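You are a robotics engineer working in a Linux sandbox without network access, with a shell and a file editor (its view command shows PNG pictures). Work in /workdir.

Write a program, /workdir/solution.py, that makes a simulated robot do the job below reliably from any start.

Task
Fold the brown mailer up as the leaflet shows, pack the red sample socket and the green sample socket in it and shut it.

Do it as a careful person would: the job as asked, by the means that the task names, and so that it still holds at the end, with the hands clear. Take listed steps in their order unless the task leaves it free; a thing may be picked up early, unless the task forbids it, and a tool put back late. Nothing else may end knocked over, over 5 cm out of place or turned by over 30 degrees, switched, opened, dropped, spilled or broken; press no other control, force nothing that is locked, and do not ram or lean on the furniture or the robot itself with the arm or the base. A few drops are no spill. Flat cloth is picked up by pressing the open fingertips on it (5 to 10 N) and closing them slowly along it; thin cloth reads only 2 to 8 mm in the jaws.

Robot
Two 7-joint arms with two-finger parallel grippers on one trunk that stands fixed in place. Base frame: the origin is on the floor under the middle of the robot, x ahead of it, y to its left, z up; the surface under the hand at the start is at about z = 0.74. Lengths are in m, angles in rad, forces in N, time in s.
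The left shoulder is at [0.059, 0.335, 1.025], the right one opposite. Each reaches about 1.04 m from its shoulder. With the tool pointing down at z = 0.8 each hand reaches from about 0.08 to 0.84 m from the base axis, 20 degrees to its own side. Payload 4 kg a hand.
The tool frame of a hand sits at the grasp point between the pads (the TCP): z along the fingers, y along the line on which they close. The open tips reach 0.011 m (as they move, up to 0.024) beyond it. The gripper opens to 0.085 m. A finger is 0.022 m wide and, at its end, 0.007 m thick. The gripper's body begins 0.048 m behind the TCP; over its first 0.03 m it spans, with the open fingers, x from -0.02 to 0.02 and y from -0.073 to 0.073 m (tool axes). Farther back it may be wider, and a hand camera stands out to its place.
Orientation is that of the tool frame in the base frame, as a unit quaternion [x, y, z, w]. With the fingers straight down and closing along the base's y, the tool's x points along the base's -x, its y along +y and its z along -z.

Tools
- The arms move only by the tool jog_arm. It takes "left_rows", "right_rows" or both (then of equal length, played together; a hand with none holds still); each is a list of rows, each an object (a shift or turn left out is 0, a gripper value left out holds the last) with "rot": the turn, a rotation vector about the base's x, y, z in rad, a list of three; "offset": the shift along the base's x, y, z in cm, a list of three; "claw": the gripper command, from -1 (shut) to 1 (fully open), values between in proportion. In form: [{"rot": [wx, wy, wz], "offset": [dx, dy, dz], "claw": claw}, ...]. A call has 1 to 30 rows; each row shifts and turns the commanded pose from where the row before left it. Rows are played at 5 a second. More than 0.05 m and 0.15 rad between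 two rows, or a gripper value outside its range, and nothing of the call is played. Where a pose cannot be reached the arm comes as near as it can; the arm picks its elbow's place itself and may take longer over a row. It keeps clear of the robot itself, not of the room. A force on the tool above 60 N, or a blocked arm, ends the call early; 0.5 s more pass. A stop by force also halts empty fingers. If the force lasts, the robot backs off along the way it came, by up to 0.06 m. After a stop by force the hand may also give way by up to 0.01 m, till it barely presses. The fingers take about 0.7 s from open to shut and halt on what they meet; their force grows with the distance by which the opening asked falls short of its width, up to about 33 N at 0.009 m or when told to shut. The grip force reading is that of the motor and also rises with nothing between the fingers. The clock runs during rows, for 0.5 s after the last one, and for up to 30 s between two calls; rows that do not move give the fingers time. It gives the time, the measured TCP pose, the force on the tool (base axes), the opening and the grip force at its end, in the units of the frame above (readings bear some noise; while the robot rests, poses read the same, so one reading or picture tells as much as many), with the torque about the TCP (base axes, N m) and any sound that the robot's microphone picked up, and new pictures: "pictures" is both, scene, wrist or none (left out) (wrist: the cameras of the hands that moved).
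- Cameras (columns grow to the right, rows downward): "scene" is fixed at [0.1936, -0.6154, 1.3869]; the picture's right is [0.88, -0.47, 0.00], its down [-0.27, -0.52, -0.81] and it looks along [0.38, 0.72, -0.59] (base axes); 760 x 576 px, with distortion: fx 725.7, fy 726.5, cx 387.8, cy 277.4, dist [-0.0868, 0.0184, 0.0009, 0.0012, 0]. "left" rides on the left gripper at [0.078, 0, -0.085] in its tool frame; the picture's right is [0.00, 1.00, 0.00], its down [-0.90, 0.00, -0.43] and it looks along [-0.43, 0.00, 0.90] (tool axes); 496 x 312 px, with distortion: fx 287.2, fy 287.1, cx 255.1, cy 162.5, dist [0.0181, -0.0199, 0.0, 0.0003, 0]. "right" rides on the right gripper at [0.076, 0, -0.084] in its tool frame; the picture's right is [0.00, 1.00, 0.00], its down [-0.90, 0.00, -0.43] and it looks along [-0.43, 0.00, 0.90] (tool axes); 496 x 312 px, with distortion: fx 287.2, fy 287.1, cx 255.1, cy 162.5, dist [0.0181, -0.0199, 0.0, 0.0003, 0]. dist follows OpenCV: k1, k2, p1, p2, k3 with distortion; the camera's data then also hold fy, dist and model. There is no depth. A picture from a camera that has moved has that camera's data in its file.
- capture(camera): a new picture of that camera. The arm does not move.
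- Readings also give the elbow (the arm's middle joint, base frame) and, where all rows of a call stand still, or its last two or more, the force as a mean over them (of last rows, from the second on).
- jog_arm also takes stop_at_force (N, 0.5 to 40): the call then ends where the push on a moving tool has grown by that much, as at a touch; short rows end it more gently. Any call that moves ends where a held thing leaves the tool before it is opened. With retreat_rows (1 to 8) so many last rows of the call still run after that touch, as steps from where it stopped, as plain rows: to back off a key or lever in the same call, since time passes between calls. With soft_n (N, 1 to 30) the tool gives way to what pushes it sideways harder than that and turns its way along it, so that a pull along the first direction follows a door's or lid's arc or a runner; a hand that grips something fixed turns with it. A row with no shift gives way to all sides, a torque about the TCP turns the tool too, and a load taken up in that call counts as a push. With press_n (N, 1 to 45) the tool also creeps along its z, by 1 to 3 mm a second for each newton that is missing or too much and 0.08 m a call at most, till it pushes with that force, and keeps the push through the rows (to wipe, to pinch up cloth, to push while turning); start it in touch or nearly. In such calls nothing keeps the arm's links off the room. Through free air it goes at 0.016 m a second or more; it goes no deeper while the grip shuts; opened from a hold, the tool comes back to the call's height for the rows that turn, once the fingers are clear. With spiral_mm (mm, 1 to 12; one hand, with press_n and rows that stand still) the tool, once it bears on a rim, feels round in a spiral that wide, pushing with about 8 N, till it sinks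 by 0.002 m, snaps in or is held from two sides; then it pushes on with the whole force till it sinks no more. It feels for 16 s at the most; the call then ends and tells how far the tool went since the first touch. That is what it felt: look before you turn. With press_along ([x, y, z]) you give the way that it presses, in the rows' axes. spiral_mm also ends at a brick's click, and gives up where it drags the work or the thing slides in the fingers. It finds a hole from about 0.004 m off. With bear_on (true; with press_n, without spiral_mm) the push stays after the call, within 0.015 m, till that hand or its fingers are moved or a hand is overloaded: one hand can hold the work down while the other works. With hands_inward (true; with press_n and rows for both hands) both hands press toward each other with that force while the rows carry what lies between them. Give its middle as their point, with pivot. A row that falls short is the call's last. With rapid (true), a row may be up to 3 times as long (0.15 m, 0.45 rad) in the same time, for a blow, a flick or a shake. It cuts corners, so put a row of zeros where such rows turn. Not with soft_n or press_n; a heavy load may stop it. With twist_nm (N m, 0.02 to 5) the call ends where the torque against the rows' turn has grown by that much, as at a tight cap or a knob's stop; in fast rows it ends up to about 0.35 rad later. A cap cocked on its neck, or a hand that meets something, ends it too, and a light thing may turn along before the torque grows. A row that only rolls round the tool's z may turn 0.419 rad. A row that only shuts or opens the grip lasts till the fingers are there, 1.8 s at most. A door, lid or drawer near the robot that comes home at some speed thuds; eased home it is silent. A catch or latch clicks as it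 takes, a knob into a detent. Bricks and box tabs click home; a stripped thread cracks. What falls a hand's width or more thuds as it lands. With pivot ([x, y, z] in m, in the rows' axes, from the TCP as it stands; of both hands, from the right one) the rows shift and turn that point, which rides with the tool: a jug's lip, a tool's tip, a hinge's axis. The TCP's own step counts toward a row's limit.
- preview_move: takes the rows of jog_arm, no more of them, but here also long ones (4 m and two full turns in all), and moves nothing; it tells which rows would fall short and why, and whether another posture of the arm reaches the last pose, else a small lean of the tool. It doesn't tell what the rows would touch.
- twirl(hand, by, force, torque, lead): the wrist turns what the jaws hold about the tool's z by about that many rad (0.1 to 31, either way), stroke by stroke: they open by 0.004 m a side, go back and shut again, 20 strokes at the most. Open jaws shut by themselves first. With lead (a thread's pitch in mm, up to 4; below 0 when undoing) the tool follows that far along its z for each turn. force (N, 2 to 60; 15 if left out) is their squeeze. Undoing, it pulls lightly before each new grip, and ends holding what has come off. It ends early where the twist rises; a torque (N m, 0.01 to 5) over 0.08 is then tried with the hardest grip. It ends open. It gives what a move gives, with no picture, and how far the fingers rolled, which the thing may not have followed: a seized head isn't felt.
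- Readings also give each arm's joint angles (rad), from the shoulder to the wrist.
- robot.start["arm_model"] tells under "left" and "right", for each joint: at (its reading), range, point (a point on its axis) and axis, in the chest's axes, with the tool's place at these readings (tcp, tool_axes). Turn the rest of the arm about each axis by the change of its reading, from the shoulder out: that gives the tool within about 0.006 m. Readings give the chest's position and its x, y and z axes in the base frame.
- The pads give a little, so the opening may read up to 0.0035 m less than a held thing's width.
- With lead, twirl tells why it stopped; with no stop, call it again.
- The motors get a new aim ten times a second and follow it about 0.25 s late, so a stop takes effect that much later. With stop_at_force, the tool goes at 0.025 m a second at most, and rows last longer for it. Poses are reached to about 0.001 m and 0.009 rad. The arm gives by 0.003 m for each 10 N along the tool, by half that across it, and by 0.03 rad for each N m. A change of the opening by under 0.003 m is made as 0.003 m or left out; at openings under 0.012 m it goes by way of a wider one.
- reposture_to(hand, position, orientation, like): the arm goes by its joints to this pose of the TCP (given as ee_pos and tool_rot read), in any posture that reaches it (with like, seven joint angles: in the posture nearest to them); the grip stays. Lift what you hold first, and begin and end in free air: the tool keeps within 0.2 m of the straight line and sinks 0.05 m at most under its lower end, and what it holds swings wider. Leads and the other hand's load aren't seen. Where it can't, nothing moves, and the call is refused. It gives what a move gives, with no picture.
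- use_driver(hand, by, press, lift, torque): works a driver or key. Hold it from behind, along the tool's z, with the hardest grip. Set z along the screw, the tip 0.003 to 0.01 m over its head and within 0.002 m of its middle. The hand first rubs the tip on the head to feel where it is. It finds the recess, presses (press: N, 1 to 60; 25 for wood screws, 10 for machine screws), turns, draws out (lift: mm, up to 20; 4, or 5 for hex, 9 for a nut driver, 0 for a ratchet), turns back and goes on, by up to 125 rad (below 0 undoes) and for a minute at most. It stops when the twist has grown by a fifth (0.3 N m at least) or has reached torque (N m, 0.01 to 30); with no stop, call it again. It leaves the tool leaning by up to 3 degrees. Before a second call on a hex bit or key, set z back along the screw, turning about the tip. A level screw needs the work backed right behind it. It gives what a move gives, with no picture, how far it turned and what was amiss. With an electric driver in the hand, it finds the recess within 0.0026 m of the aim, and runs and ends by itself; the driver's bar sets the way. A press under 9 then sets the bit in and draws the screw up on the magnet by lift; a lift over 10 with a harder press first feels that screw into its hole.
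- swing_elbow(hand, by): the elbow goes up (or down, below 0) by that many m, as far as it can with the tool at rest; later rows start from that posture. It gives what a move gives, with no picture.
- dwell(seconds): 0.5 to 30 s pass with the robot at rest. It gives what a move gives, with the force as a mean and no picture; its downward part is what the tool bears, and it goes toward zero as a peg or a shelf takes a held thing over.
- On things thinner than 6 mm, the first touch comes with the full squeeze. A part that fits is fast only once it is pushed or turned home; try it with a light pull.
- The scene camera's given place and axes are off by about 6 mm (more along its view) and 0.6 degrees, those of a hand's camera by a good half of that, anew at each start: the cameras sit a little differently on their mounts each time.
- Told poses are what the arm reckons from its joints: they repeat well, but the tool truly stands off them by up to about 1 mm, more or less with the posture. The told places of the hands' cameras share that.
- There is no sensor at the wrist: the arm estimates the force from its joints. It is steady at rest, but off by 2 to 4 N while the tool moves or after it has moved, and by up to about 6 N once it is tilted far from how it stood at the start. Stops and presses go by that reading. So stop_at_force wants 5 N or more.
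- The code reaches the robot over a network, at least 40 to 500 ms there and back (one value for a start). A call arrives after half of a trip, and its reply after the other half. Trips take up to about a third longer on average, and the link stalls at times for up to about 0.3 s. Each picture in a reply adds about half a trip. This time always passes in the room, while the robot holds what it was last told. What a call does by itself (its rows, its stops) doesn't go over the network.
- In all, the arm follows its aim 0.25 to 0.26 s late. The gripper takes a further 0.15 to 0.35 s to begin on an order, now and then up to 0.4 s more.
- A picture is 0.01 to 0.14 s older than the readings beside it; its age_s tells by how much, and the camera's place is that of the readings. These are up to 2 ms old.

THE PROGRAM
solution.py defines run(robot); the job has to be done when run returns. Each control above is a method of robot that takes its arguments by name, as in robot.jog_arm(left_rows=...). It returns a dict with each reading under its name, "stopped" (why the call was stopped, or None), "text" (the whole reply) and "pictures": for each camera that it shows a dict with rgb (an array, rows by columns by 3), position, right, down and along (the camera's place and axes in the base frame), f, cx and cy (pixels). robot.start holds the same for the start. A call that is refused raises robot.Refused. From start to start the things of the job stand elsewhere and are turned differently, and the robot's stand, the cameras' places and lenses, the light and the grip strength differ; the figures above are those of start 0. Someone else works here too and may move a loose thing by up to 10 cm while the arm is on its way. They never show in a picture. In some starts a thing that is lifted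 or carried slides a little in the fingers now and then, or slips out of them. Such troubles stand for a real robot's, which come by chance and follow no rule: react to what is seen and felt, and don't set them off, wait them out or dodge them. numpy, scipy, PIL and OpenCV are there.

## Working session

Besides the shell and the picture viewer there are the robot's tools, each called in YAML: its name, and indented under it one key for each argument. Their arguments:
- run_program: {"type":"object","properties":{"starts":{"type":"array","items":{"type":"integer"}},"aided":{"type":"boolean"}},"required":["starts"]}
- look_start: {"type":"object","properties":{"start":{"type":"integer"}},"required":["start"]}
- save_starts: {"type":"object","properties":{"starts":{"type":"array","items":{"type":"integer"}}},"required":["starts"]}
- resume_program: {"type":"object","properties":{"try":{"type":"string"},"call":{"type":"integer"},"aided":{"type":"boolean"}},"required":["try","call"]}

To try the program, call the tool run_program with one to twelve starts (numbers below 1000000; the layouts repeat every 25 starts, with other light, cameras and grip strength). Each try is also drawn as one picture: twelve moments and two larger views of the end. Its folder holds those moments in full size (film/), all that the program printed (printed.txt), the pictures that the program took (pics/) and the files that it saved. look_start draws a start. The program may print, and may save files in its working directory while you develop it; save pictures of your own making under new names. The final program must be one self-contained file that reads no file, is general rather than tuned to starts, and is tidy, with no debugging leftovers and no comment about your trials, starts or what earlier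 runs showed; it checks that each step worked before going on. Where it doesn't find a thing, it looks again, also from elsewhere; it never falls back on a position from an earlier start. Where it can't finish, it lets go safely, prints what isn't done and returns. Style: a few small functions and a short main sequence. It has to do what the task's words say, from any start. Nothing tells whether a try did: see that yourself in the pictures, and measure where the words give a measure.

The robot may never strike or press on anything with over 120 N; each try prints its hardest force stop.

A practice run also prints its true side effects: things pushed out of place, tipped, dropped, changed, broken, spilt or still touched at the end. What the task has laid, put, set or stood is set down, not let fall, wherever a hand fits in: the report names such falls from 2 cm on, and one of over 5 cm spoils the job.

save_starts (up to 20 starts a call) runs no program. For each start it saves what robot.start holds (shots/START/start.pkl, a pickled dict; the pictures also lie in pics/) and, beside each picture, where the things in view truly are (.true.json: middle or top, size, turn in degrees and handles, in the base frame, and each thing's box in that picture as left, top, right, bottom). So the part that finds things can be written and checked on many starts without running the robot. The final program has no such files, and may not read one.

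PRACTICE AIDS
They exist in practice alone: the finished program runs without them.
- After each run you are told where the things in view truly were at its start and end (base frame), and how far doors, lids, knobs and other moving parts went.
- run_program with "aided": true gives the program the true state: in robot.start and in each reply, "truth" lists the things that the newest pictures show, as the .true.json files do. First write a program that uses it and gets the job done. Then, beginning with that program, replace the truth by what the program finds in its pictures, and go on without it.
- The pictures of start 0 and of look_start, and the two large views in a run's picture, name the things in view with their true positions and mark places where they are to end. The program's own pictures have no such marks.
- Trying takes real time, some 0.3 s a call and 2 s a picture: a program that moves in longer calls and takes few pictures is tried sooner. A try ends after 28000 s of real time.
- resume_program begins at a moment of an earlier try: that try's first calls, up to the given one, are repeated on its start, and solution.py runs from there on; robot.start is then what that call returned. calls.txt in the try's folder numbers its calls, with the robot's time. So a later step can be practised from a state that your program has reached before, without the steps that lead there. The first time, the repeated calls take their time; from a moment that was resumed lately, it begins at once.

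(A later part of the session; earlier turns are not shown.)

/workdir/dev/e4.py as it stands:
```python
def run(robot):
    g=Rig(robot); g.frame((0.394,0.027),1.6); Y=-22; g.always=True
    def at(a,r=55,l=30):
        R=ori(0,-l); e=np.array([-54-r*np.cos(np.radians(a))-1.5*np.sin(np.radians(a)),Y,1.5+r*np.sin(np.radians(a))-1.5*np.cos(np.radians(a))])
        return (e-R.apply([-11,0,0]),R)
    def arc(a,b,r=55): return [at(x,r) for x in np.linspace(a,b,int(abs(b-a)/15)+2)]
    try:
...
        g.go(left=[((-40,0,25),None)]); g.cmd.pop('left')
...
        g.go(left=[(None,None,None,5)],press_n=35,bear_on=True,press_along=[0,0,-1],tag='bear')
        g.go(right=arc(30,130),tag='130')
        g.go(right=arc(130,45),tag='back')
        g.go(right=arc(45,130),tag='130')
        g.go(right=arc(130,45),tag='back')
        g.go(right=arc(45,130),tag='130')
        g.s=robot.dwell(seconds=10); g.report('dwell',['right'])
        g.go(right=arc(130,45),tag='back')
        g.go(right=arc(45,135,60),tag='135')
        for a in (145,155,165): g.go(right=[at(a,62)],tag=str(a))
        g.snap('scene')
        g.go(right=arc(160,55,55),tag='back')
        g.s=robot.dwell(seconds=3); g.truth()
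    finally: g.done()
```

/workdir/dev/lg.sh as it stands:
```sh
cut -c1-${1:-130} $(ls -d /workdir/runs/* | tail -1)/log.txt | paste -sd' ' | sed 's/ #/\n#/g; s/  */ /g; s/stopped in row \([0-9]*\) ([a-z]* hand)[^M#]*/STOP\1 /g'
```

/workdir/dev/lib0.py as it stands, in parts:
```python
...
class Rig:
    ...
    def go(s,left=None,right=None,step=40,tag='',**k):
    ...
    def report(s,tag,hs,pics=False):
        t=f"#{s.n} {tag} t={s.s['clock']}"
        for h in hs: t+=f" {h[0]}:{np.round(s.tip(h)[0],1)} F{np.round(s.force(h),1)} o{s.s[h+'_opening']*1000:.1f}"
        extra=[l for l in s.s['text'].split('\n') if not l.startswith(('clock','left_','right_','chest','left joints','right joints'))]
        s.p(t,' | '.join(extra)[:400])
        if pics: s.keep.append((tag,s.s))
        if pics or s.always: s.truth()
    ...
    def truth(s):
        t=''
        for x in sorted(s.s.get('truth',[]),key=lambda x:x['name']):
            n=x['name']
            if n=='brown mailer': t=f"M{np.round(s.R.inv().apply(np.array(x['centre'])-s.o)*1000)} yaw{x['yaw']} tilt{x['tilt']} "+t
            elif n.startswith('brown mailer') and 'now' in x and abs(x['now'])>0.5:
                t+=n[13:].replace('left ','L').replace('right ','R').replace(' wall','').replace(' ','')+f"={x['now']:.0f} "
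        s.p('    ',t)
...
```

resume_program:
  try: "011_start0"
  call: 14
  aided: true

```text
start 0: the program ran to its end; ended at 61 s after 18 calls; force stops 0; side effects: sample box back is still touched; picture: runs/014_start0/film.png
truly, at the start (base frame, m): brown mailer middle [0.39, 0.028, 0.741], turned -89.0 degrees; red sample socket middle [0.523, 0.255, 0.768], turned -69.0 degrees; brown mailer inside top [0.394, 0.028, 0.743], turned -89.0 degrees; green sample socket middle [0.615, -0.22, 0.768], turned -145.0 degrees; socket lid middle [0.526, 0.257, 0.794], turned to -0.0 degrees (shut 0.0, open 115.0); brown mailer left back ear middle [0.475, 0.143, 0.741], turned to 0.0 degrees (shut 90.0, open 0.0); brown mailer left inner wall middle [0.387, 0.231, 0.741], turned to 0.0 degrees (shut 90.0, open 0.0); brown mailer left wall top middle [0.387, 0.193, 0.741], turned to 0.0 degrees (shut 90.0, open 0.0); brown mailer left lid wing middle [0.564, 0.138, 0.741], turned to 0.0 degrees (shut 90.0, open 0.0); brown mailer left outer wall middle [0.388, 0.156, 0.741], turned to -0.0 degrees (shut 90.0, open 0.0); yellow plug middle [0.444, 0.392, 0.746], turned 90.0 degrees; brown mailer right wall top middle [0.393, -0.138, 0.741], turned to 0.0 degrees (shut 90.0, open 0.0); brown mailer right inner wall middle [0.393, -0.175, 0.741], turned to 0.0 degrees (shut 90.0, open 0.0); brown mailer right outer wall middle [0.392, -0.1, 0.741], turned to -0.0 degrees (shut 90.0, open 0.0); brown mailer right back ear middle [0.479, -0.085, 0.741], turned to 0.0 degrees (shut 90.0, open 0.0); green plug middle [0.392, 0.392, 0.746], turned 90.0 degrees
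truly, at the end (base frame, m): brown mailer middle [0.398, 0.026, 0.742], turned -88.0 degrees; red sample socket middle [0.523, 0.255, 0.768], turned -69.0 degrees; brown mailer inside top [0.402, 0.026, 0.743], turned -88.0 degrees; green sample socket middle [0.615, -0.22, 0.768], turned -145.0 degrees; brown mailer back wall middle [0.486, 0.029, 0.741], turned to 0.3 degrees (shut 90.0, open 0.0); brown mailer front wall middle [0.34, 0.024, 0.776], turned to 83.0 degrees (shut 90.0, open 0.0); brown mailer right front ear middle [0.34, -0.089, 0.774], turned to -8.4 degrees (shut 90.0, open 0.0); brown mailer lid middle [0.573, 0.032, 0.742], turned to 0.1 degrees (shut 90.0, open 0.0); brown mailer right back ear middle [0.488, -0.085, 0.742], turned to 0.2 degrees (shut 90.0, open 0.0); brown mailer left back ear middle [0.481, 0.143, 0.742], turned to 0.2 degrees (shut 90.0, open 0.0); brown mailer right outer wall middle [0.402, -0.102, 0.742], turned to 0.0 degrees (shut 90.0, open 0.0); brown mailer left outer wall middle [0.394, 0.154, 0.742], turned to 0.0 degrees (shut 90.0, open 0.0); brown mailer left front ear middle [0.333, 0.138, 0.774], turned to -8.4 degrees (shut 90.0, open 0.0); brown mailer right lid wing middle [0.576, -0.076, 0.742], turned to 0.1 degrees (shut 90.0, open 0.0); brown mailer right wall top middle [0.403, -0.14, 0.742], turned to 0.0 degrees (shut 90.0, open 0.0); brown mailer left wall top middle [0.392, 0.192, 0.742], turned to -0.0 degrees (shut 90.0, open 0.0)
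truly, parts that move: socket lid turns from 0 (shut) to 115 (open) degrees: -0 at the start, -0 to -0 on the way, -0 at the end; brown mailer left back ear turns from 90 (shut) to 0 (open) degrees: 0 at the start, 0 to 0.2 on the way, 0.2 at the end; brown mailer left inner wall turns from 90 (shut) to 0 (open) degrees: 0 at the start, 0 to 0 on the way, -0 at the end; brown mailer left wall top turns from 90 (shut) to 0 (open) degrees: 0 at the start, 0 to 0 on the way, -0 at the end; brown mailer left lid wing turns from 90 (shut) to 0 (open) degrees: 0 at the start, 0 to 0 on the way, 0 at the end; brown mailer left outer wall turns from 90 (shut) to 0 (open) degrees: -0 at the start, -0 to 0.8 on the way, 0 at the end; brown mailer right wall top turns from 90 (shut) to 0 (open) degrees: 0 at the start, -0.1 to 0 on the way, 0 at the end; brown mailer right inner wall turns from 90 (shut) to 0 (open) degrees: 0 at the start, 0 to 0 on the way, -0 at the end
```

```bash
cd /workdir; dev/lg.sh 250
```

```text
#1 60 t=24.1 r:[-111.5 -21.7 22.7] F[-0.4 0.5 1. ] o0.0 M[0. 0. 1.] yaw-88.0 tilt0 front=39 
#2 t=24.9 l:[-43.2 2.6 6.2] F[-0.1 0. -0.2] o85.3 M[0. 0. 2.] yaw-88.0 tilt0 front=39 
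#3 touch base t=26.3 l:[45.3 -0.8 0.5] F[-0.3 0.3 -0.9] o85.3 M[0. 0. 2.] yaw-88.0 tilt0 front=39 
#4 bear t=27.8 l:[45.1 -1. -0.7] F[-8.6 8. 35.2] o85.7 M[0. 0. 2.] yaw-88.0 tilt0 front=39 
#5 130 t=30.0 r:[-30.4 -21.1 39.9] F[-5. 0.4 2.2] o0.0 M[0. 0. 6.] yaw-88.0 tilt5 back=5 front=130 Lfrontear=-1 Louter=1 Router=1 
#6 back t=31.9 r:[-103. -21.7 34.3] F[ 0.8 -0.3 1.7] o0.0 M[0. 0. 3.] yaw-88.0 tilt1 back=1 front=65 Lfrontear=-1 Louter=1 Router=1 
#7 130 t=33.9 r:[-29.7 -21.5 39.7] F[-2.4 -0.2 2. ] o0.0 M[0. 0. 3.] yaw-88.0 tilt2 back=2 front=129 Lfrontear=-1 Louter=1 Router=1 
#8 back t=35.9 r:[-103. -22.2 33.9] F[-0.3 0.3 1.4] o0.0 M[0. 0. 3.] yaw-88.0 tilt1 back=1 front=68 Lfrontear=-1 Louter=1 Router=1 
#9 130 t=37.8 r:[-29.9 -21.4 39.7] F[-3.7 1. 2.1] o0.0 M[ 1. -0. 3.] yaw-88.0 tilt2 back=2 front=129 Lfrontear=-1 Louter=1 Router=1 
#9 dwell t=48.4 r:[-29.3 -21.5 39.4] F[-2.9 -0.5 2.3] o0.0 M[ 1. -1. 3.] yaw-88.0 tilt1 back=1 front=129 Lfrontear=-1 Louter=1 Router=1 
#10 back t=50.4 r:[-103.4 -21.4 33.8] F[-1.2 1.1 1.1] o0.0 M[ 1. -1. 3.] yaw-88.0 tilt1 back=1 front=76 Lfrontear=-1 Louter=1 Router=1 
#11 135 t=52.5 r:[-22.1 -21.9 39.7] F[-2.6 1. 1.2] o0.0 M[ 1. -1. 2.] yaw-88.0 tilt1 back=1 front=134 Lfrontear=-1 
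#12 145 t=53.3 r:[-18.5 -21.9 34.5] F[-12.2 -1.2 7.5] o0.0 M[ 1. -1. 2.] yaw-88.0 tilt0 front=140 Lfrontear=-4 Rfrontear=-4 
#13 155 t=54.0 r:[-13.4 -21.8 31. ] F[-15. -3. 20.] o0.0 M[ 3. -1. 1.] yaw-88.0 tilt0 front=144 Lfrontear=-11 Rfrontear=-11 
#14 165 t=54.8 r:[-11.1 -21.6 27.4] F[-21. -4.6 35. ] o0.0 M[ 4. -1. 1.] yaw-88.0 tilt0 front=148 Lfrontear=-20 Rfrontear=-20 
#15 snap scene M[ 4. -1. 1.] yaw-88.0 tilt0 front=148 Lfrontear=-21 Rfrontear=-21 
#16 back t=57.2 r:[-96.1 -21.5 40. ] F[0.1 1.1 0. ] o0.0 M[ 4. -1. 2.] yaw-88.0 tilt0 front=83 Lfrontear=-8 Rfrontear=-8 M[ 4. -1. 2.] yaw-88.0 tilt0 front=83 Lfrontear=-8 Rfrontear=-8 
```

```bash
cd /workdir; python3 - <<'E'
s=open('dev/e4.py').read()
i=s.index("        g.go(right=arc(30,130)"); j=s.index("    finally")
s=s[:i]+"""        a=30
        for T in (5,10,20,30):
            g.go(right=arc(a,138,58),tag='138'); a=60
            g.s=robot.dwell(seconds=T); g.report('dwell%d'%T,['right'])
            g.go(right=arc(138,60),tag='back')
        g.s=robot.dwell(seconds=20); g.truth()
"""+s[j:]
open('dev/e4.py','w').write(s)
E
cat dev/lib0.py dev/e4.py > solution.py
```

```text
(no output)
```

resume_program:
  try: "011_start0"
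  call: 14
  aided: true

```text
start 0: the program ran to its end; ended at 132 s after 17 calls; force stops 0; side effects: sample box back is still touched; picture: runs/015_start0/film.png
truly, at the start (base frame, m): brown mailer middle [0.39, 0.028, 0.741], turned -89.0 degrees; red sample socket middle [0.523, 0.255, 0.768], turned -69.0 degrees; brown mailer inside top [0.394, 0.028, 0.743], turned -89.0 degrees; green sample socket middle [0.615, -0.22, 0.768], turned -145.0 degrees; socket lid middle [0.526, 0.257, 0.794], turned to -0.0 degrees (shut 0.0, open 115.0); brown mailer left back ear middle [0.475, 0.143, 0.741], turned to 0.0 degrees (shut 90.0, open 0.0); brown mailer left inner wall middle [0.387, 0.231, 0.741], turned to 0.0 degrees (shut 90.0, open 0.0); brown mailer left wall top middle [0.387, 0.193, 0.741], turned to 0.0 degrees (shut 90.0, open 0.0); brown mailer left lid wing middle [0.564, 0.138, 0.741], turned to 0.0 degrees (shut 90.0, open 0.0); brown mailer left outer wall middle [0.388, 0.156, 0.741], turned to -0.0 degrees (shut 90.0, open 0.0); yellow plug middle [0.444, 0.392, 0.746], turned 90.0 degrees; brown mailer right wall top middle [0.393, -0.138, 0.741], turned to 0.0 degrees (shut 90.0, open 0.0); brown mailer right inner wall middle [0.393, -0.175, 0.741], turned to 0.0 degrees (shut 90.0, open 0.0); brown mailer right outer wall middle [0.392, -0.1, 0.741], turned to -0.0 degrees (shut 90.0, open 0.0); brown mailer right back ear middle [0.479, -0.085, 0.741], turned to 0.0 degrees (shut 90.0, open 0.0); green plug middle [0.392, 0.392, 0.746], turned 90.0 degrees
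truly, at the end (base frame, m): brown mailer middle [0.397, 0.025, 0.742], turned -88.0 degrees; red sample socket middle [0.523, 0.255, 0.768], turned -69.0 degrees; brown mailer inside top [0.401, 0.025, 0.743], turned -88.0 degrees; green sample socket middle [0.615, -0.22, 0.768], turned -145.0 degrees; brown mailer back wall middle [0.485, 0.028, 0.741], turned to 0.4 degrees (shut 90.0, open 0.0); brown mailer front wall middle [0.337, 0.023, 0.776], turned to 80.9 degrees (shut 90.0, open 0.0); brown mailer right front ear middle [0.341, -0.091, 0.775], turned to -1.3 degrees (shut 90.0, open 0.0); brown mailer lid middle [0.572, 0.031, 0.741], turned to -0.0 degrees (shut 90.0, open 0.0); brown mailer right back ear middle [0.487, -0.086, 0.742], turned to 0.2 degrees (shut 90.0, open 0.0); brown mailer left back ear middle [0.48, 0.142, 0.742], turned to 0.1 degrees (shut 90.0, open 0.0); brown mailer right outer wall middle [0.401, -0.103, 0.742], turned to 0.2 degrees (shut 90.0, open 0.0); brown mailer left outer wall middle [0.392, 0.153, 0.742], turned to 0.3 degrees (shut 90.0, open 0.0); brown mailer left front ear middle [0.333, 0.137, 0.775], turned to -1.3 degrees (shut 90.0, open 0.0); brown mailer right lid wing middle [0.575, -0.077, 0.742], turned to 0.1 degrees (shut 90.0, open 0.0); brown mailer right wall top middle [0.402, -0.141, 0.742], turned to -0.1 degrees (shut 90.0, open 0.0); brown mailer left wall top middle [0.391, 0.191, 0.742], turned to -0.0 degrees (shut 90.0, open 0.0)
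truly, parts that move: socket lid turns from 0 (shut) to 115 (open) degrees: -0 at the start, -0 to -0 on the way, -0 at the end; brown mailer left back ear turns from 90 (shut) to 0 (open) degrees: 0 at the start, 0 to 0.1 on the way, 0.1 at the end; brown mailer left inner wall turns from 90 (shut) to 0 (open) degrees: 0 at the start, 0 to 0 on the way, -0 at the end; brown mailer left wall top turns from 90 (shut) to 0 (open) degrees: 0 at the start, 0 to 0 on the way, -0 at the end; brown mailer left lid wing turns from 90 (shut) to 0 (open) degrees: 0 at the start, 0 to 0 on the way, 0 at the end; brown mailer left outer wall turns from 90 (shut) to 0 (open) degrees: -0 at the start, -0 to 0.7 on the way, 0.3 at the end; brown mailer right wall top turns from 90 (shut) to 0 (open) degrees: 0 at the start, -0.1 to 0 on the way, -0.1 at the end; brown mailer right inner wall turns from 90 (shut) to 0 (open) degrees: 0 at the start, 0 to 0 on the way, -0 at the end
```

```bash
cd /workdir; dev/lg.sh 250
```

```text
#1 60 t=24.1 r:[-111.5 -21.7 22.7] F[-0.4 0.5 1. ] o0.0 M[0. 0. 1.] yaw-88.0 tilt0 front=39 
#2 t=24.9 l:[-43.2 2.6 6.2] F[-0.1 0. -0.2] o85.3 M[0. 0. 2.] yaw-88.0 tilt0 front=39 
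#3 touch base t=26.3 l:[45.3 -0.8 0.5] F[-0.3 0.3 -0.9] o85.3 M[0. 0. 2.] yaw-88.0 tilt0 front=39 
#4 bear t=27.8 l:[45.1 -1. -0.7] F[-8.6 8. 35.2] o85.7 M[0. 0. 2.] yaw-88.0 tilt0 front=39 
#5 138 t=30.2 r:[-23.2 -21.1 37.2] F[-6.5 0.6 4.7] o0.0 M[0. 0. 5.] yaw-88.0 tilt4 back=4 front=137 Lfrontear=-2 Louter=1 Rfrontear=-2 Router=1 
#5 dwell5 t=35.7 r:[-22.6 -21.8 36.7] F[-5.1 0.7 4.3] o0.0 M[ 1. -0. 5.] yaw-88.0 tilt3 back=3 front=137 Lfrontear=-4 Louter=1 Rfrontear=-4 Router=1 
#6 back t=37.7 r:[-91.7 -22. 43.1] F[-0.6 0.3 1. ] o0.0 M[ 1. -0. 2.] yaw-88.0 tilt1 back=1 front=80 Lfrontear=-1 Louter=1 Rfrontear=-1 Router=1 
#7 138 t=39.7 r:[-22.5 -21.3 36.4] F[-3.9 1.6 2.4] o0.0 M[ 1. -0. 2.] yaw-88.0 tilt1 back=1 front=136 Lfrontear=-2 Rfrontear=-2 
#7 dwell10 t=50.2 r:[-21.7 -21.9 36.6] F[-2.9 1.4 2.3] o0.0 M[ 1. -1. 2.] yaw-88.0 tilt1 back=1 front=137 Lfrontear=-3 Rfrontear=-3 
#8 back t=52.2 r:[-92. -21.5 42.8] F[-0.1 1.6 -0.1] o0.0 M[ 1. -1. 2.] yaw-88.0 tilt0 front=81 Lfrontear=-1 Rfrontear=-1 
#9 138 t=54.1 r:[-21.8 -21.1 36.2] F[-2.9 1.7 4.4] o0.0 M[ 1. -1. 2.] yaw-88.0 tilt0 front=136 Lfrontear=-2 Rfrontear=-2 
#9 dwell20 t=74.7 r:[-21.6 -21.4 36.2] F[-0.9 0.1 4.3] o0.0 M[ 2. -1. 2.] yaw-88.0 tilt0 front=136 Lfrontear=-2 Rfrontear=-2 
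#10 back t=76.7 r:[-92.2 -21.4 43.4] F[ 0.8 -0. -0.1] o0.0 M[ 2. -1. 2.] yaw-88.0 tilt0 front=81 Lfrontear=-1 Rfrontear=-1 
#11 138 t=78.6 r:[-22. -20.9 36.1] F[-4. 0.7 3.4] o0.0 M[ 2. -1. 2.] yaw-88.0 tilt0 front=136 Lfrontear=-2 Rfrontear=-2 
#11 dwell30 t=109.2 r:[-21.6 -21.6 36.2] F[-2.9 -0.3 3.4] o0.0 M[ 2. -2. 2.] yaw-88.0 tilt0 front=136 Lfrontear=-2 Rfrontear=-2 
#12 back t=111.1 r:[-91.8 -21.8 42.5] F[ 0.1 -0.2 1.3] o0.0 M[ 2. -2. 2.] yaw-88.0 tilt0 front=81 Lfrontear=-1 Rfrontear=-1 M[ 3. -2. 2.] yaw-88.0 tilt0 front=81 Lfrontear=-1 Rfrontear=-1 
```

```bash
cd /workdir
python3 - <<'E'
import json,numpy as np,pickle
np.set_printoptions(suppress=True,precision=0)
for s in range(25):
    seen={}
    for c in ['scene','left','right']:
        for t in json.load(open(f'/workdir/shots/{s}/pics/000_{c}.true.json'))['things']:
            seen[t['name']]=t
    m=seen['brown mailer']; c=np.array(m['centre'][:2]); a=np.radians(m['yaw']+90)
    R=np.array([[np.cos(a),np.sin(a)],[-np.sin(a),np.cos(a)]])
    f=lambda n:(R@(np.array(seen[n]['centre'][:2])-c)*1000) if n in seen else '-'
    ty=seen['caged glass']['yaw'] if 'caged glass' in seen else seen['green plug']['yaw']-90
    d=pickle.load(open(f'shots/{s}/start.pkl','rb'))
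    print(s,c*1000,'yaw',m['yaw']+90,'tbl',ty,'R',f('red sample socket'),'G',f('green sample socket'),'cage',f('caged glass'),'yp',f('yellow plug'),'L',np.array(d['left_ee_pos'])*1000,'R',np.array(d['right_ee_pos'])*1000)
E
for b in osmesa egl; do MUJOCO_GL=$b python3 -c "
import mujoco
m=mujoco.MjModel.from_xml_string('<mujoco><worldbody><geom size=\"1\"/></worldbody></mujoco>');r=mujoco.Renderer(m);print('$b ok')" 2>&1 | tail -1; done
```

```text
0 [390.  28.] yaw 1.0 tbl 0.0 R [137. 225.] G [ 221. -252.] cage - yp [ 60. 363.] L [ 489.  238. 1027.] R [ 435. -149. 1065.]
1 [349.  32.] yaw -7.0 tbl 0.0 R [239. 234.] G [ 270. -216.] cage [ 159. -360.] yp - L [ 506.  198. 1002.] R [ 518. -167.  977.]
2 [396.  13.] yaw -11.0 tbl 0.0 R [201. 299.] G [ 210. -198.] cage [ 183. -329.] yp - L [ 392.  668. 1001.] R [ 443. -125. 1077.]
3 [367. 206.] yaw 22.0 tbl 0.0 R [273. 103.] G [ -20. -321.] cage - yp [132. 255.] L [ 492.  433. 1008.] R [374.  39. 982.]
4 [327.  96.] yaw -4.0 tbl 0.0 R [109. 224.] G [ 154. -224.] cage - yp [ 43. 350.] L [ 514.  366. 1000.] R [ 455.  -71. 1044.]
5 [395.  37.] yaw 4.0 tbl 0.0 R [143. 225.] G [ 115. -239.] cage [  41. -386.] yp - L [ 497.  220. 1064.] R [ 524. -144. 1035.]
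6 [465.  51.] yaw 4.0 tbl 0.0 R [220. 186.] G [ 225. -305.] cage [  70. -402.] yp - L [ 473.  268. 1054.] R [ 492. -230. 1024.]
7 [419. -62.] yaw -12.0 tbl 0.0 R [123. 236.] G [ 270. -165.] cage [ 123. -365.] yp [-49. 351.] L [508. 196. 975.] R [ 466. -280. 1020.]
8 [507.  11.] yaw 0.0 tbl 0.0 R [163. 215.] G [ 122. -255.] cage - yp [ 37. 331.] L [ 508.  191. 1006.] R [ 403. -653.  978.]
9 [451. 112.] yaw -15.0 tbl 0.0 R [106. 249.] G [ 243. -192.] cage - yp [-44. 330.] L [ 496.  339. 1028.] R [ 454.  -73. 1058.]
10 [467. -87.] yaw 2.0 tbl 0.0 R [134. 237.] G [ 265. -226.] cage - yp [ 40. 378.] L [ 526.  135. 1015.] R [ 476. -264. 1066.]
11 [325.  25.] yaw 11.0 tbl 0.0 R [312. 151.] G [ 149. -298.] cage [   6. -429.] yp - L [513. 179. 989.] R [ 505. -201.  999.]
12 [447.  80.] yaw -8.0 tbl 0.0 R [ 88. 244.] G [ 242. -225.] cage - yp [ 53. 322.] L [ 512.  359. 1010.] R [ 450. -602. 1048.]
13 [484. -17.] yaw -30.0 tbl 0.0 R [ 56. 276.] G [ 225. -173.] cage - yp [-171.  316.] L [ 501.  211. 1019.] R [ 509. -192. 1024.]
14 [432.  62.] yaw -28.0 tbl 0.0 R [248. 221.] G [ 305. -181.] cage [ 286. -365.] yp [-77. 276.] L [ 485.  245. 1050.] R [ 502. -208. 1050.]
15 [436.  19.] yaw -15.0 tbl 0.0 R [111. 280.] G [ 194. -234.] cage [ 182. -380.] yp [-28. 327.] L [562. 277. 979.] R [ 504. -204. 1008.]
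16 [449. -38.] yaw -4.0 tbl 0.0 R [125. 305.] G [ 167. -211.] cage - yp [ 68. 386.] L [510. 187. 976.] R [ 507. -195. 1028.]
17 [404. -44.] yaw -10.0 tbl 0.0 R [128. 329.] G [ 290. -170.] cage [ 168. -327.] yp - L [ 429.  166. 1074.] R [ 494. -227. 1027.]
18 [303.  88.] yaw -11.0 tbl 0.0 R [112. 288.] G [ 305. -144.] cage [ 172. -306.] yp [ 12. 414.] L [ 504.  372. 1010.] R [ 500. -336. 1012.]
19 [415.  22.] yaw 4.0 tbl 0.0 R [247. 129.] G [ 102. -326.] cage [  69. -423.] yp - L [ 516.  170. 1018.] R [ 540. -308.  988.]
20 [399.  31.] yaw 0.0 tbl 0.0 R [226. 282.] G [ 165. -254.] cage [ 114. -376.] yp [ 95. 361.] L [ 489.  236. 1007.] R [ 501. -212. 1050.]
21 [488. -19.] yaw 14.0 tbl 0.0 R [326. 228.] G [ 128. -238.] cage [  -6. -334.] yp - L [402. 658. 995.] R [ 486. -243. 1036.]
22 [336.  31.] yaw -16.0 tbl 0.0 R [160. 312.] G [ 296. -184.] cage [ 178. -340.] yp [-44. 363.] L [536. 326. 980.] R [ 514. -175. 1025.]
23 [493. -79.] yaw 15.0 tbl 0.0 R [224. 259.] G [ 175. -200.] cage - yp [158. 393.] L [ 507.  195. 1024.] R [ 375. -683. 1016.]
24 [410.  29.] yaw 24.0 tbl 0.0 R [348. 115.] G [ 116. -289.] cage [ -38. -338.] yp - L [ 379.  679. 1001.] R [ 510. -188.  997.]
AttributeError: 'NoneType' object has no attribute 'glGetError'
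AttributeError: 'NoneType' object has no attribute 'eglQueryString'
```

```bash
cd /workdir; ls -la . dev runs; cat dev/lib0.py
```

```text
.:
total 44
drwxr-xr-x  8 agent agent 4096 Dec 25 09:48 .
drwxr-xr-x 22 root  root  4096 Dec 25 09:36 ..
drwxr-xr-x  2 agent agent 4096 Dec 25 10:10 dev
drwxr-xr-x  2 agent agent 4096 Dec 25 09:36 pics
drwxr-xr-x 15 agent agent 4096 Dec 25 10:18 runs
drwxr-xr-x 27 agent agent 4096 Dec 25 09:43 shots
-rw-r--r--  1 agent agent 4904 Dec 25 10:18 solution.py
drwxr-xr-x  3 agent agent 4096 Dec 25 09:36 start0
drwxr-xr-x  2 agent agent 4096 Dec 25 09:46 v

dev:
total 40
drwxr-xr-x 2 agent agent 4096 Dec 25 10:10 .
drwxr-xr-x 8 agent agent 4096 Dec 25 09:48 ..
-rw-r--r-- 1 agent agent  714 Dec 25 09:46 cam.py
-rw-r--r-- 1 agent agent 1120 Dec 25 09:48 e1.py
-rw-r--r-- 1 agent agent 1501 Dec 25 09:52 e2.py
-rw-r--r-- 1 agent agent 2139 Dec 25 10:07 e3.py
-rw-r--r-- 1 agent agent  978 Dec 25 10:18 e4.py
-rwxr-xr-x 1 agent agent  165 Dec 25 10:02 lg.sh
-rw-r--r-- 1 agent agent 3926 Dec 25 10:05 lib0.py
-rw-r--r-- 1 agent agent 1035 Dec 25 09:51 sheet.py

runs:
total 60
drwxr-xr-x 15 agent agent 4096 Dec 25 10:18 .
drwxr-xr-x  8 agent agent 4096 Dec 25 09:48 ..
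drwxr-xr-x  4 agent agent 4096 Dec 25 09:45 003_start0
drwxr-xr-x  4 agent agent 4096 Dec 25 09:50 004_start0
drwxr-xr-x  4 agent agent 4096 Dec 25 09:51 005_start0
drwxr-xr-x  4 agent agent 4096 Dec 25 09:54 006_start0
drwxr-xr-x  4 agent agent 4096 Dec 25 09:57 007_start0
drwxr-xr-x  4 agent agent 4096 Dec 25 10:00 008_start0
drwxr-xr-x  4 agent agent 4096 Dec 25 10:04 009_start0
drwxr-xr-x  4 agent agent 4096 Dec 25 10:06 010_start0
drwxr-xr-x  4 agent agent 4096 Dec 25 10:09 011_start0
drwxr-xr-x  4 agent agent 4096 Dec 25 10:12 012_start0
drwxr-xr-x  4 agent agent 4096 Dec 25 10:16 013_start0
drwxr-xr-x  4 agent agent 4096 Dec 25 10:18 014_start0
drwxr-xr-x  3 agent agent 4096 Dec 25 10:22 015_start0
import numpy as np, pickle, cv2
from scipy.spatial.transform import Rotation as Rot, Slerp
TIP=24.0
np.set_printoptions(suppress=True,precision=1)
def ry(d): return Rot.from_euler('y',d,degrees=True)
def rx(d): return Rot.from_euler('x',d,degrees=True)
def rz(d): return Rot.from_euler('z',d,degrees=True)
DOWN=Rot.from_quat([0,1,0,0])
def ori(yaw=0,lx=0,ly=0):
    "yaw of hand (0: camera toward -x), hand's body leaning toward +x by lx and toward +y by ly"
    return rx(-ly)*ry(lx)*rz(yaw)*DOWN
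def claw(mm): return float(np.clip(mm/85*2-1,-1,1))
class Rig:
    def __init__(s,robot):
        s.r=robot; s.s=robot.start; s.log=open('log.txt','w'); s.n=0; s.keep=[]
        s.cmd={}; s.always=False
    def frame(s,c,yaw):
        s.o=np.array([c[0],c[1],0.740]); s.R=rz(yaw)
    def p(s,*a): print(*a,file=s.log,flush=True)
    def tip(s,h):
        R=Rot.from_quat(s.s[h+'_tool_rot']); p=np.array(s.s[h+'_ee_pos'])+R.apply([0,0,TIP/1000])
        return s.R.inv().apply(p-s.o)*1000, s.R.inv()*R
    def force(s,h): return s.R.inv().apply(s.s[h+'_ft_force'])
    def rows(s,h,way,step=40,rstep=7.5):
        p,R=s.cmd.get(h) or s.tip(h); out=[]
        tcp=lambda p,R: p-R.apply([0,0,TIP])
        for w in way:
            p1=p if w[0] is None else np.array(w[0],float); R1=R if len(w)<2 or w[1] is None else w[1]
            c=w[2] if len(w)>2 else None
            dw=(R1*R.inv()).as_rotvec()
            n=int(max(1,np.ceil(np.linalg.norm(p1-p)/step),np.ceil(np.degrees(np.linalg.norm(dw))/rstep)))
            if len(w)>3: n=max(n,w[3])
            pp,RR=p,R
            for i in range(1,n+1):
                pi=p+(p1-p)*i/n; Ri=Rot.from_rotvec(dw*i/n)*R
                r={'offset':list(s.R.apply(tcp(pi,Ri)-tcp(pp,RR))/10),'rot':list(s.R.apply(dw/n))}
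                if c is not None: r['claw']=claw(c)
                out.append(r); pp,RR=pi,Ri
            p,R=p1,R1
        s.cmd[h]=(p,R)
        return out
    def go(s,left=None,right=None,step=40,tag='',**k):
        rows={h+'_rows':s.rows(h,w,step) for h,w in (('left',left),('right',right)) if w}
        n=max(map(len,rows.values()))
        for v in rows.values(): v+= [{} for _ in range(n-len(v))]
        pics=k.pop('pictures',None)
        for i in range(0,n,30):
            kk=dict(k)
            if pics and i+30>=n: kk['pictures']=pics
            s.s=s.r.jog_arm(**{a:v[i:i+30] for a,v in rows.items()},**kk); s.n+=1
            s.report(tag,[a[:-5] for a in rows],bool(kk.get('pictures')))
            if s.s['stopped'] or 'press_n' in k or 'out of reach' in s.s['text']:
                for a in rows: s.cmd.pop(a[:-5],None)
                break
        return s.s['stopped']
    def report(s,tag,hs,pics=False):
        t=f"#{s.n} {tag} t={s.s['clock']}"
        for h in hs: t+=f" {h[0]}:{np.round(s.tip(h)[0],1)} F{np.round(s.force(h),1)} o{s.s[h+'_opening']*1000:.1f}"
        extra=[l for l in s.s['text'].split('\n') if not l.startswith(('clock','left_','right_','chest','left joints','right joints'))]
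        s.p(t,' | '.join(extra)[:400])
        if pics: s.keep.append((tag,s.s))
        if pics or s.always: s.truth()
    def snap(s,cam,tag=''):
        s.s={**s.s,**s.r.capture(camera=cam)}; s.n+=1; s.keep.append((tag,s.s)); s.p(f'#{s.n} snap',cam,tag); s.truth()
    def truth(s):
        t=''
        for x in sorted(s.s.get('truth',[]),key=lambda x:x['name']):
            n=x['name']
            if n=='brown mailer': t=f"M{np.round(s.R.inv().apply(np.array(x['centre'])-s.o)*1000)} yaw{x['yaw']} tilt{x['tilt']} "+t
            elif n.startswith('brown mailer') and 'now' in x and abs(x['now'])>0.5:
                t+=n[13:].replace('left ','L').replace('right ','R').replace(' wall','').replace(' ','')+f"={x['now']:.0f} "
        s.p('    ',t)
    def done(s):
        pickle.dump(s.keep,open('keep.pkl','wb'))
def ang(g,name):
    for x in g.s.get('truth',[]):
        if x['name']=='brown mailer '+name: return x['now']
```

```bash
cd /workdir; cat dev/cam.py; cat dev/e3.py; cat dev/e4.py; cat dev/sheet.py; cat dev/lg.sh
```

```text
import numpy as np, cv2
def project(pic,P):
    P=np.asarray(P,float); d=P-pic['position']
    z=d@pic['along']; x=(d@pic['right'])/z; y=(d@pic['down'])/z
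    k1,k2,p1,p2,k3=pic['dist']; r2=x*x+y*y; g=1+k1*r2+k2*r2*r2+k3*r2**3
    xd=x*g+2*p1*x*y+p2*(r2+2*x*x); yd=y*g+p1*(r2+2*y*y)+2*p2*x*y
    return np.stack([pic['f']*xd+pic['cx'],pic['fy']*yd+pic['cy']],-1)
def ortho(pic,c,a,xr,yr,res,z=0.743):
    xs=np.arange(xr[0],xr[1],res); ys=np.arange(yr[0],yr[1],res)
    X,Y=np.meshgrid(xs,ys,indexing='ij')
    P=np.stack([c[0]+np.cos(a)*X-np.sin(a)*Y,c[1]+np.sin(a)*X+np.cos(a)*Y,np.full_like(X,z)],-1)
    uv=project(pic,P).astype(np.float32)
    return cv2.remap(pic['rgb'],uv[...,0],uv[...,1],cv2.INTER_CUBIC)
def run(robot):
    g=Rig(robot); g.frame((0.390,0.028),1.1); Y=-22
    try:
        g.go(left=[((0,150,220),ori(90),85),((-30,0,150),ori(180,25,0),85),((-40,0,5),None)],right=[((-145,Y-100,150),ori(0,-2,0),0),((-142,Y-100,12),None)],tag='above')
        g.go(right=[((-142,Y,8),None)],left=[((-40,0,-3),None)])
        z0=0
        g.go(left=[(None,None,None,5)],press_n=40,bear_on=True,press_along=[0,0,-1],tag='bear')
        g.go(right=[((-138,Y,z0),None),((-134,Y,z0),None),((-124,Y,z0-0.5),None)],tag='edge',pictures='wrist'); g.always=True
        def arc(a,r,l): return ((-54-11-r*np.cos(np.radians(a)),Y,z0-0.5+(r+5)*np.sin(np.radians(a))),ori(0,-l,0))
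        g.go(right=[arc(a,58,2) for a in range(2,5,2)],tag='lift4')
        g.go(right=[arc(a,58,2) for a in range(6,11,2)],tag='lift10')
        for b in (14,18,22,26,30): g.go(right=[arc(a,57,2) for a in (b-2,b)],tag=f'lift{b}')
        if ang(g,'front wall')<5: return
        g.go(right=[arc(a,57,a-30) for a in range(35,46,5)],tag='lift45')
        g.go(right=[((-125,Y,30),None)],tag='back')
        g.go(right=[((-136,Y,10),None)],tag='back')
        if ang(g,'front wall')<5: return
        g.go(right=[((-120,Y,25),None),((-90,Y,45),None),((-66,Y,50),ori(0,-30))],step=15,tag='90')
        g.go(right=[((-130,Y,20),None)],step=15,tag='back')
        g.go(left=[((-40,0,20),None),((45,0,15),ori(180,30,0)),((45,0,-2),None)],tag='touch base')
        g.go(left=[(None,None,None,5)],press_n=25,bear_on=True,press_along=[0,0,-1],tag='bear')
        g.go(right=[((-90,Y,45),None),((-66.5,Y,50),None),((-40,Y,45),None)],step=15,tag='120')
        g.go(right=[((-130,Y,30),None)],step=15,tag='back')
        g.go(right=[((-66.5,Y,50),None),((-40,Y,45),None),((-20,Y,32),None)],step=15,tag='150',pictures='wrist')
        g.go(right=[((-40,Y,50),None),((-120,Y,40),None)],step=15,tag='back')
        g.go(right=[((-66.5,Y,50),None),((-40,Y,45),None),((-20,Y,32),None),((-15,Y,15),None)],step=15,tag='170')
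        g.go(right=[((-20,Y,40),None),((-40,Y,55),None),((-120,Y,55),None)],step=15,tag='back')
        g.s=robot.dwell(seconds=5); g.snap('right')
    finally: g.done()
def run(robot):
    g=Rig(robot); g.frame((0.394,0.027),1.6); Y=-22; g.always=True
    def at(a,r=55,l=30):
        R=ori(0,-l); e=np.array([-54-r*np.cos(np.radians(a))-1.5*np.sin(np.radians(a)),Y,1.5+r*np.sin(np.radians(a))-1.5*np.cos(np.radians(a))])
        return (e-R.apply([-11,0,0]),R)
    def arc(a,b,r=55): return [at(x,r) for x in np.linspace(a,b,int(abs(b-a)/15)+2)]
    try:
        g.go(right=[at(8,72),at(8,60)]+arc(10,85)+arc(85,30),tag='60')
        g.go(left=[((-40,0,25),None)]); g.cmd.pop('left')
        g.go(left=[((45,0,15),ori(180,40,0)),((45,0,0),None)],tag='touch base')
        g.go(left=[(None,None,None,5)],press_n=35,bear_on=True,press_along=[0,0,-1],tag='bear')
        a=30
        for T in (5,10,20,30):
            g.go(right=arc(a,138,58),tag='138'); a=60
            g.s=robot.dwell(seconds=T); g.report('dwell%d'%T,['right'])
            g.go(right=arc(138,60),tag='back')
        g.s=robot.dwell(seconds=20); g.truth()
    finally: g.done()
import sys,glob,pickle,cv2,numpy as np
# sheet.py [run] cams cols scale [from:to]
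run=sys.argv[1]; run=sorted(glob.glob('runs/*'))[int(run)] if run.startswith('-') else glob.glob(f'runs/{int(run):03d}_*')[0]
cams=sys.argv[2].split(','); cols=int(sys.argv[3]); sc=float(sys.argv[4])
fs=[f for f in sorted(glob.glob(run+'/pics/*.png')) if any(f.endswith('_'+c+'.png') for c in cams) and '/000_' not in f]
if len(sys.argv)>5: fs=eval('fs['+sys.argv[5]+']') if ':' in sys.argv[5] else [fs[int(i)] for i in sys.argv[5].split(',')]
ims=[]
for f in fs:
    im=cv2.imread(f); H=int(312*sc); W=int(496*sc)
    k=min(H/im.shape[0],W/im.shape[1]); im=cv2.resize(im,None,fx=k,fy=k,interpolation=cv2.INTER_AREA if k<1 else cv2.INTER_CUBIC)
    o=np.zeros((H,W,3),np.uint8); o[:im.shape[0],:im.shape[1]]=im[:H,:W]
    cv2.putText(o,f.split('/')[-1][:-4],(4,16),0,0.5,(0,0,255),2); ims.append(o)
while len(ims)%cols: ims.append(ims[0]*0)
cv2.imwrite('v/a.png',np.vstack([np.hstack(ims[i:i+cols]) for i in range(0,len(ims),cols)]))
print(run,len(fs))
cut -c1-${1:-130} $(ls -d /workdir/runs/* | tail -1)/log.txt | paste -sd' ' | sed 's/ #/\n#/g; s/  */ /g; s/stopped in row \([0-9]*\) ([a-z]* hand)[^M#]*/STOP\1 /g'
```

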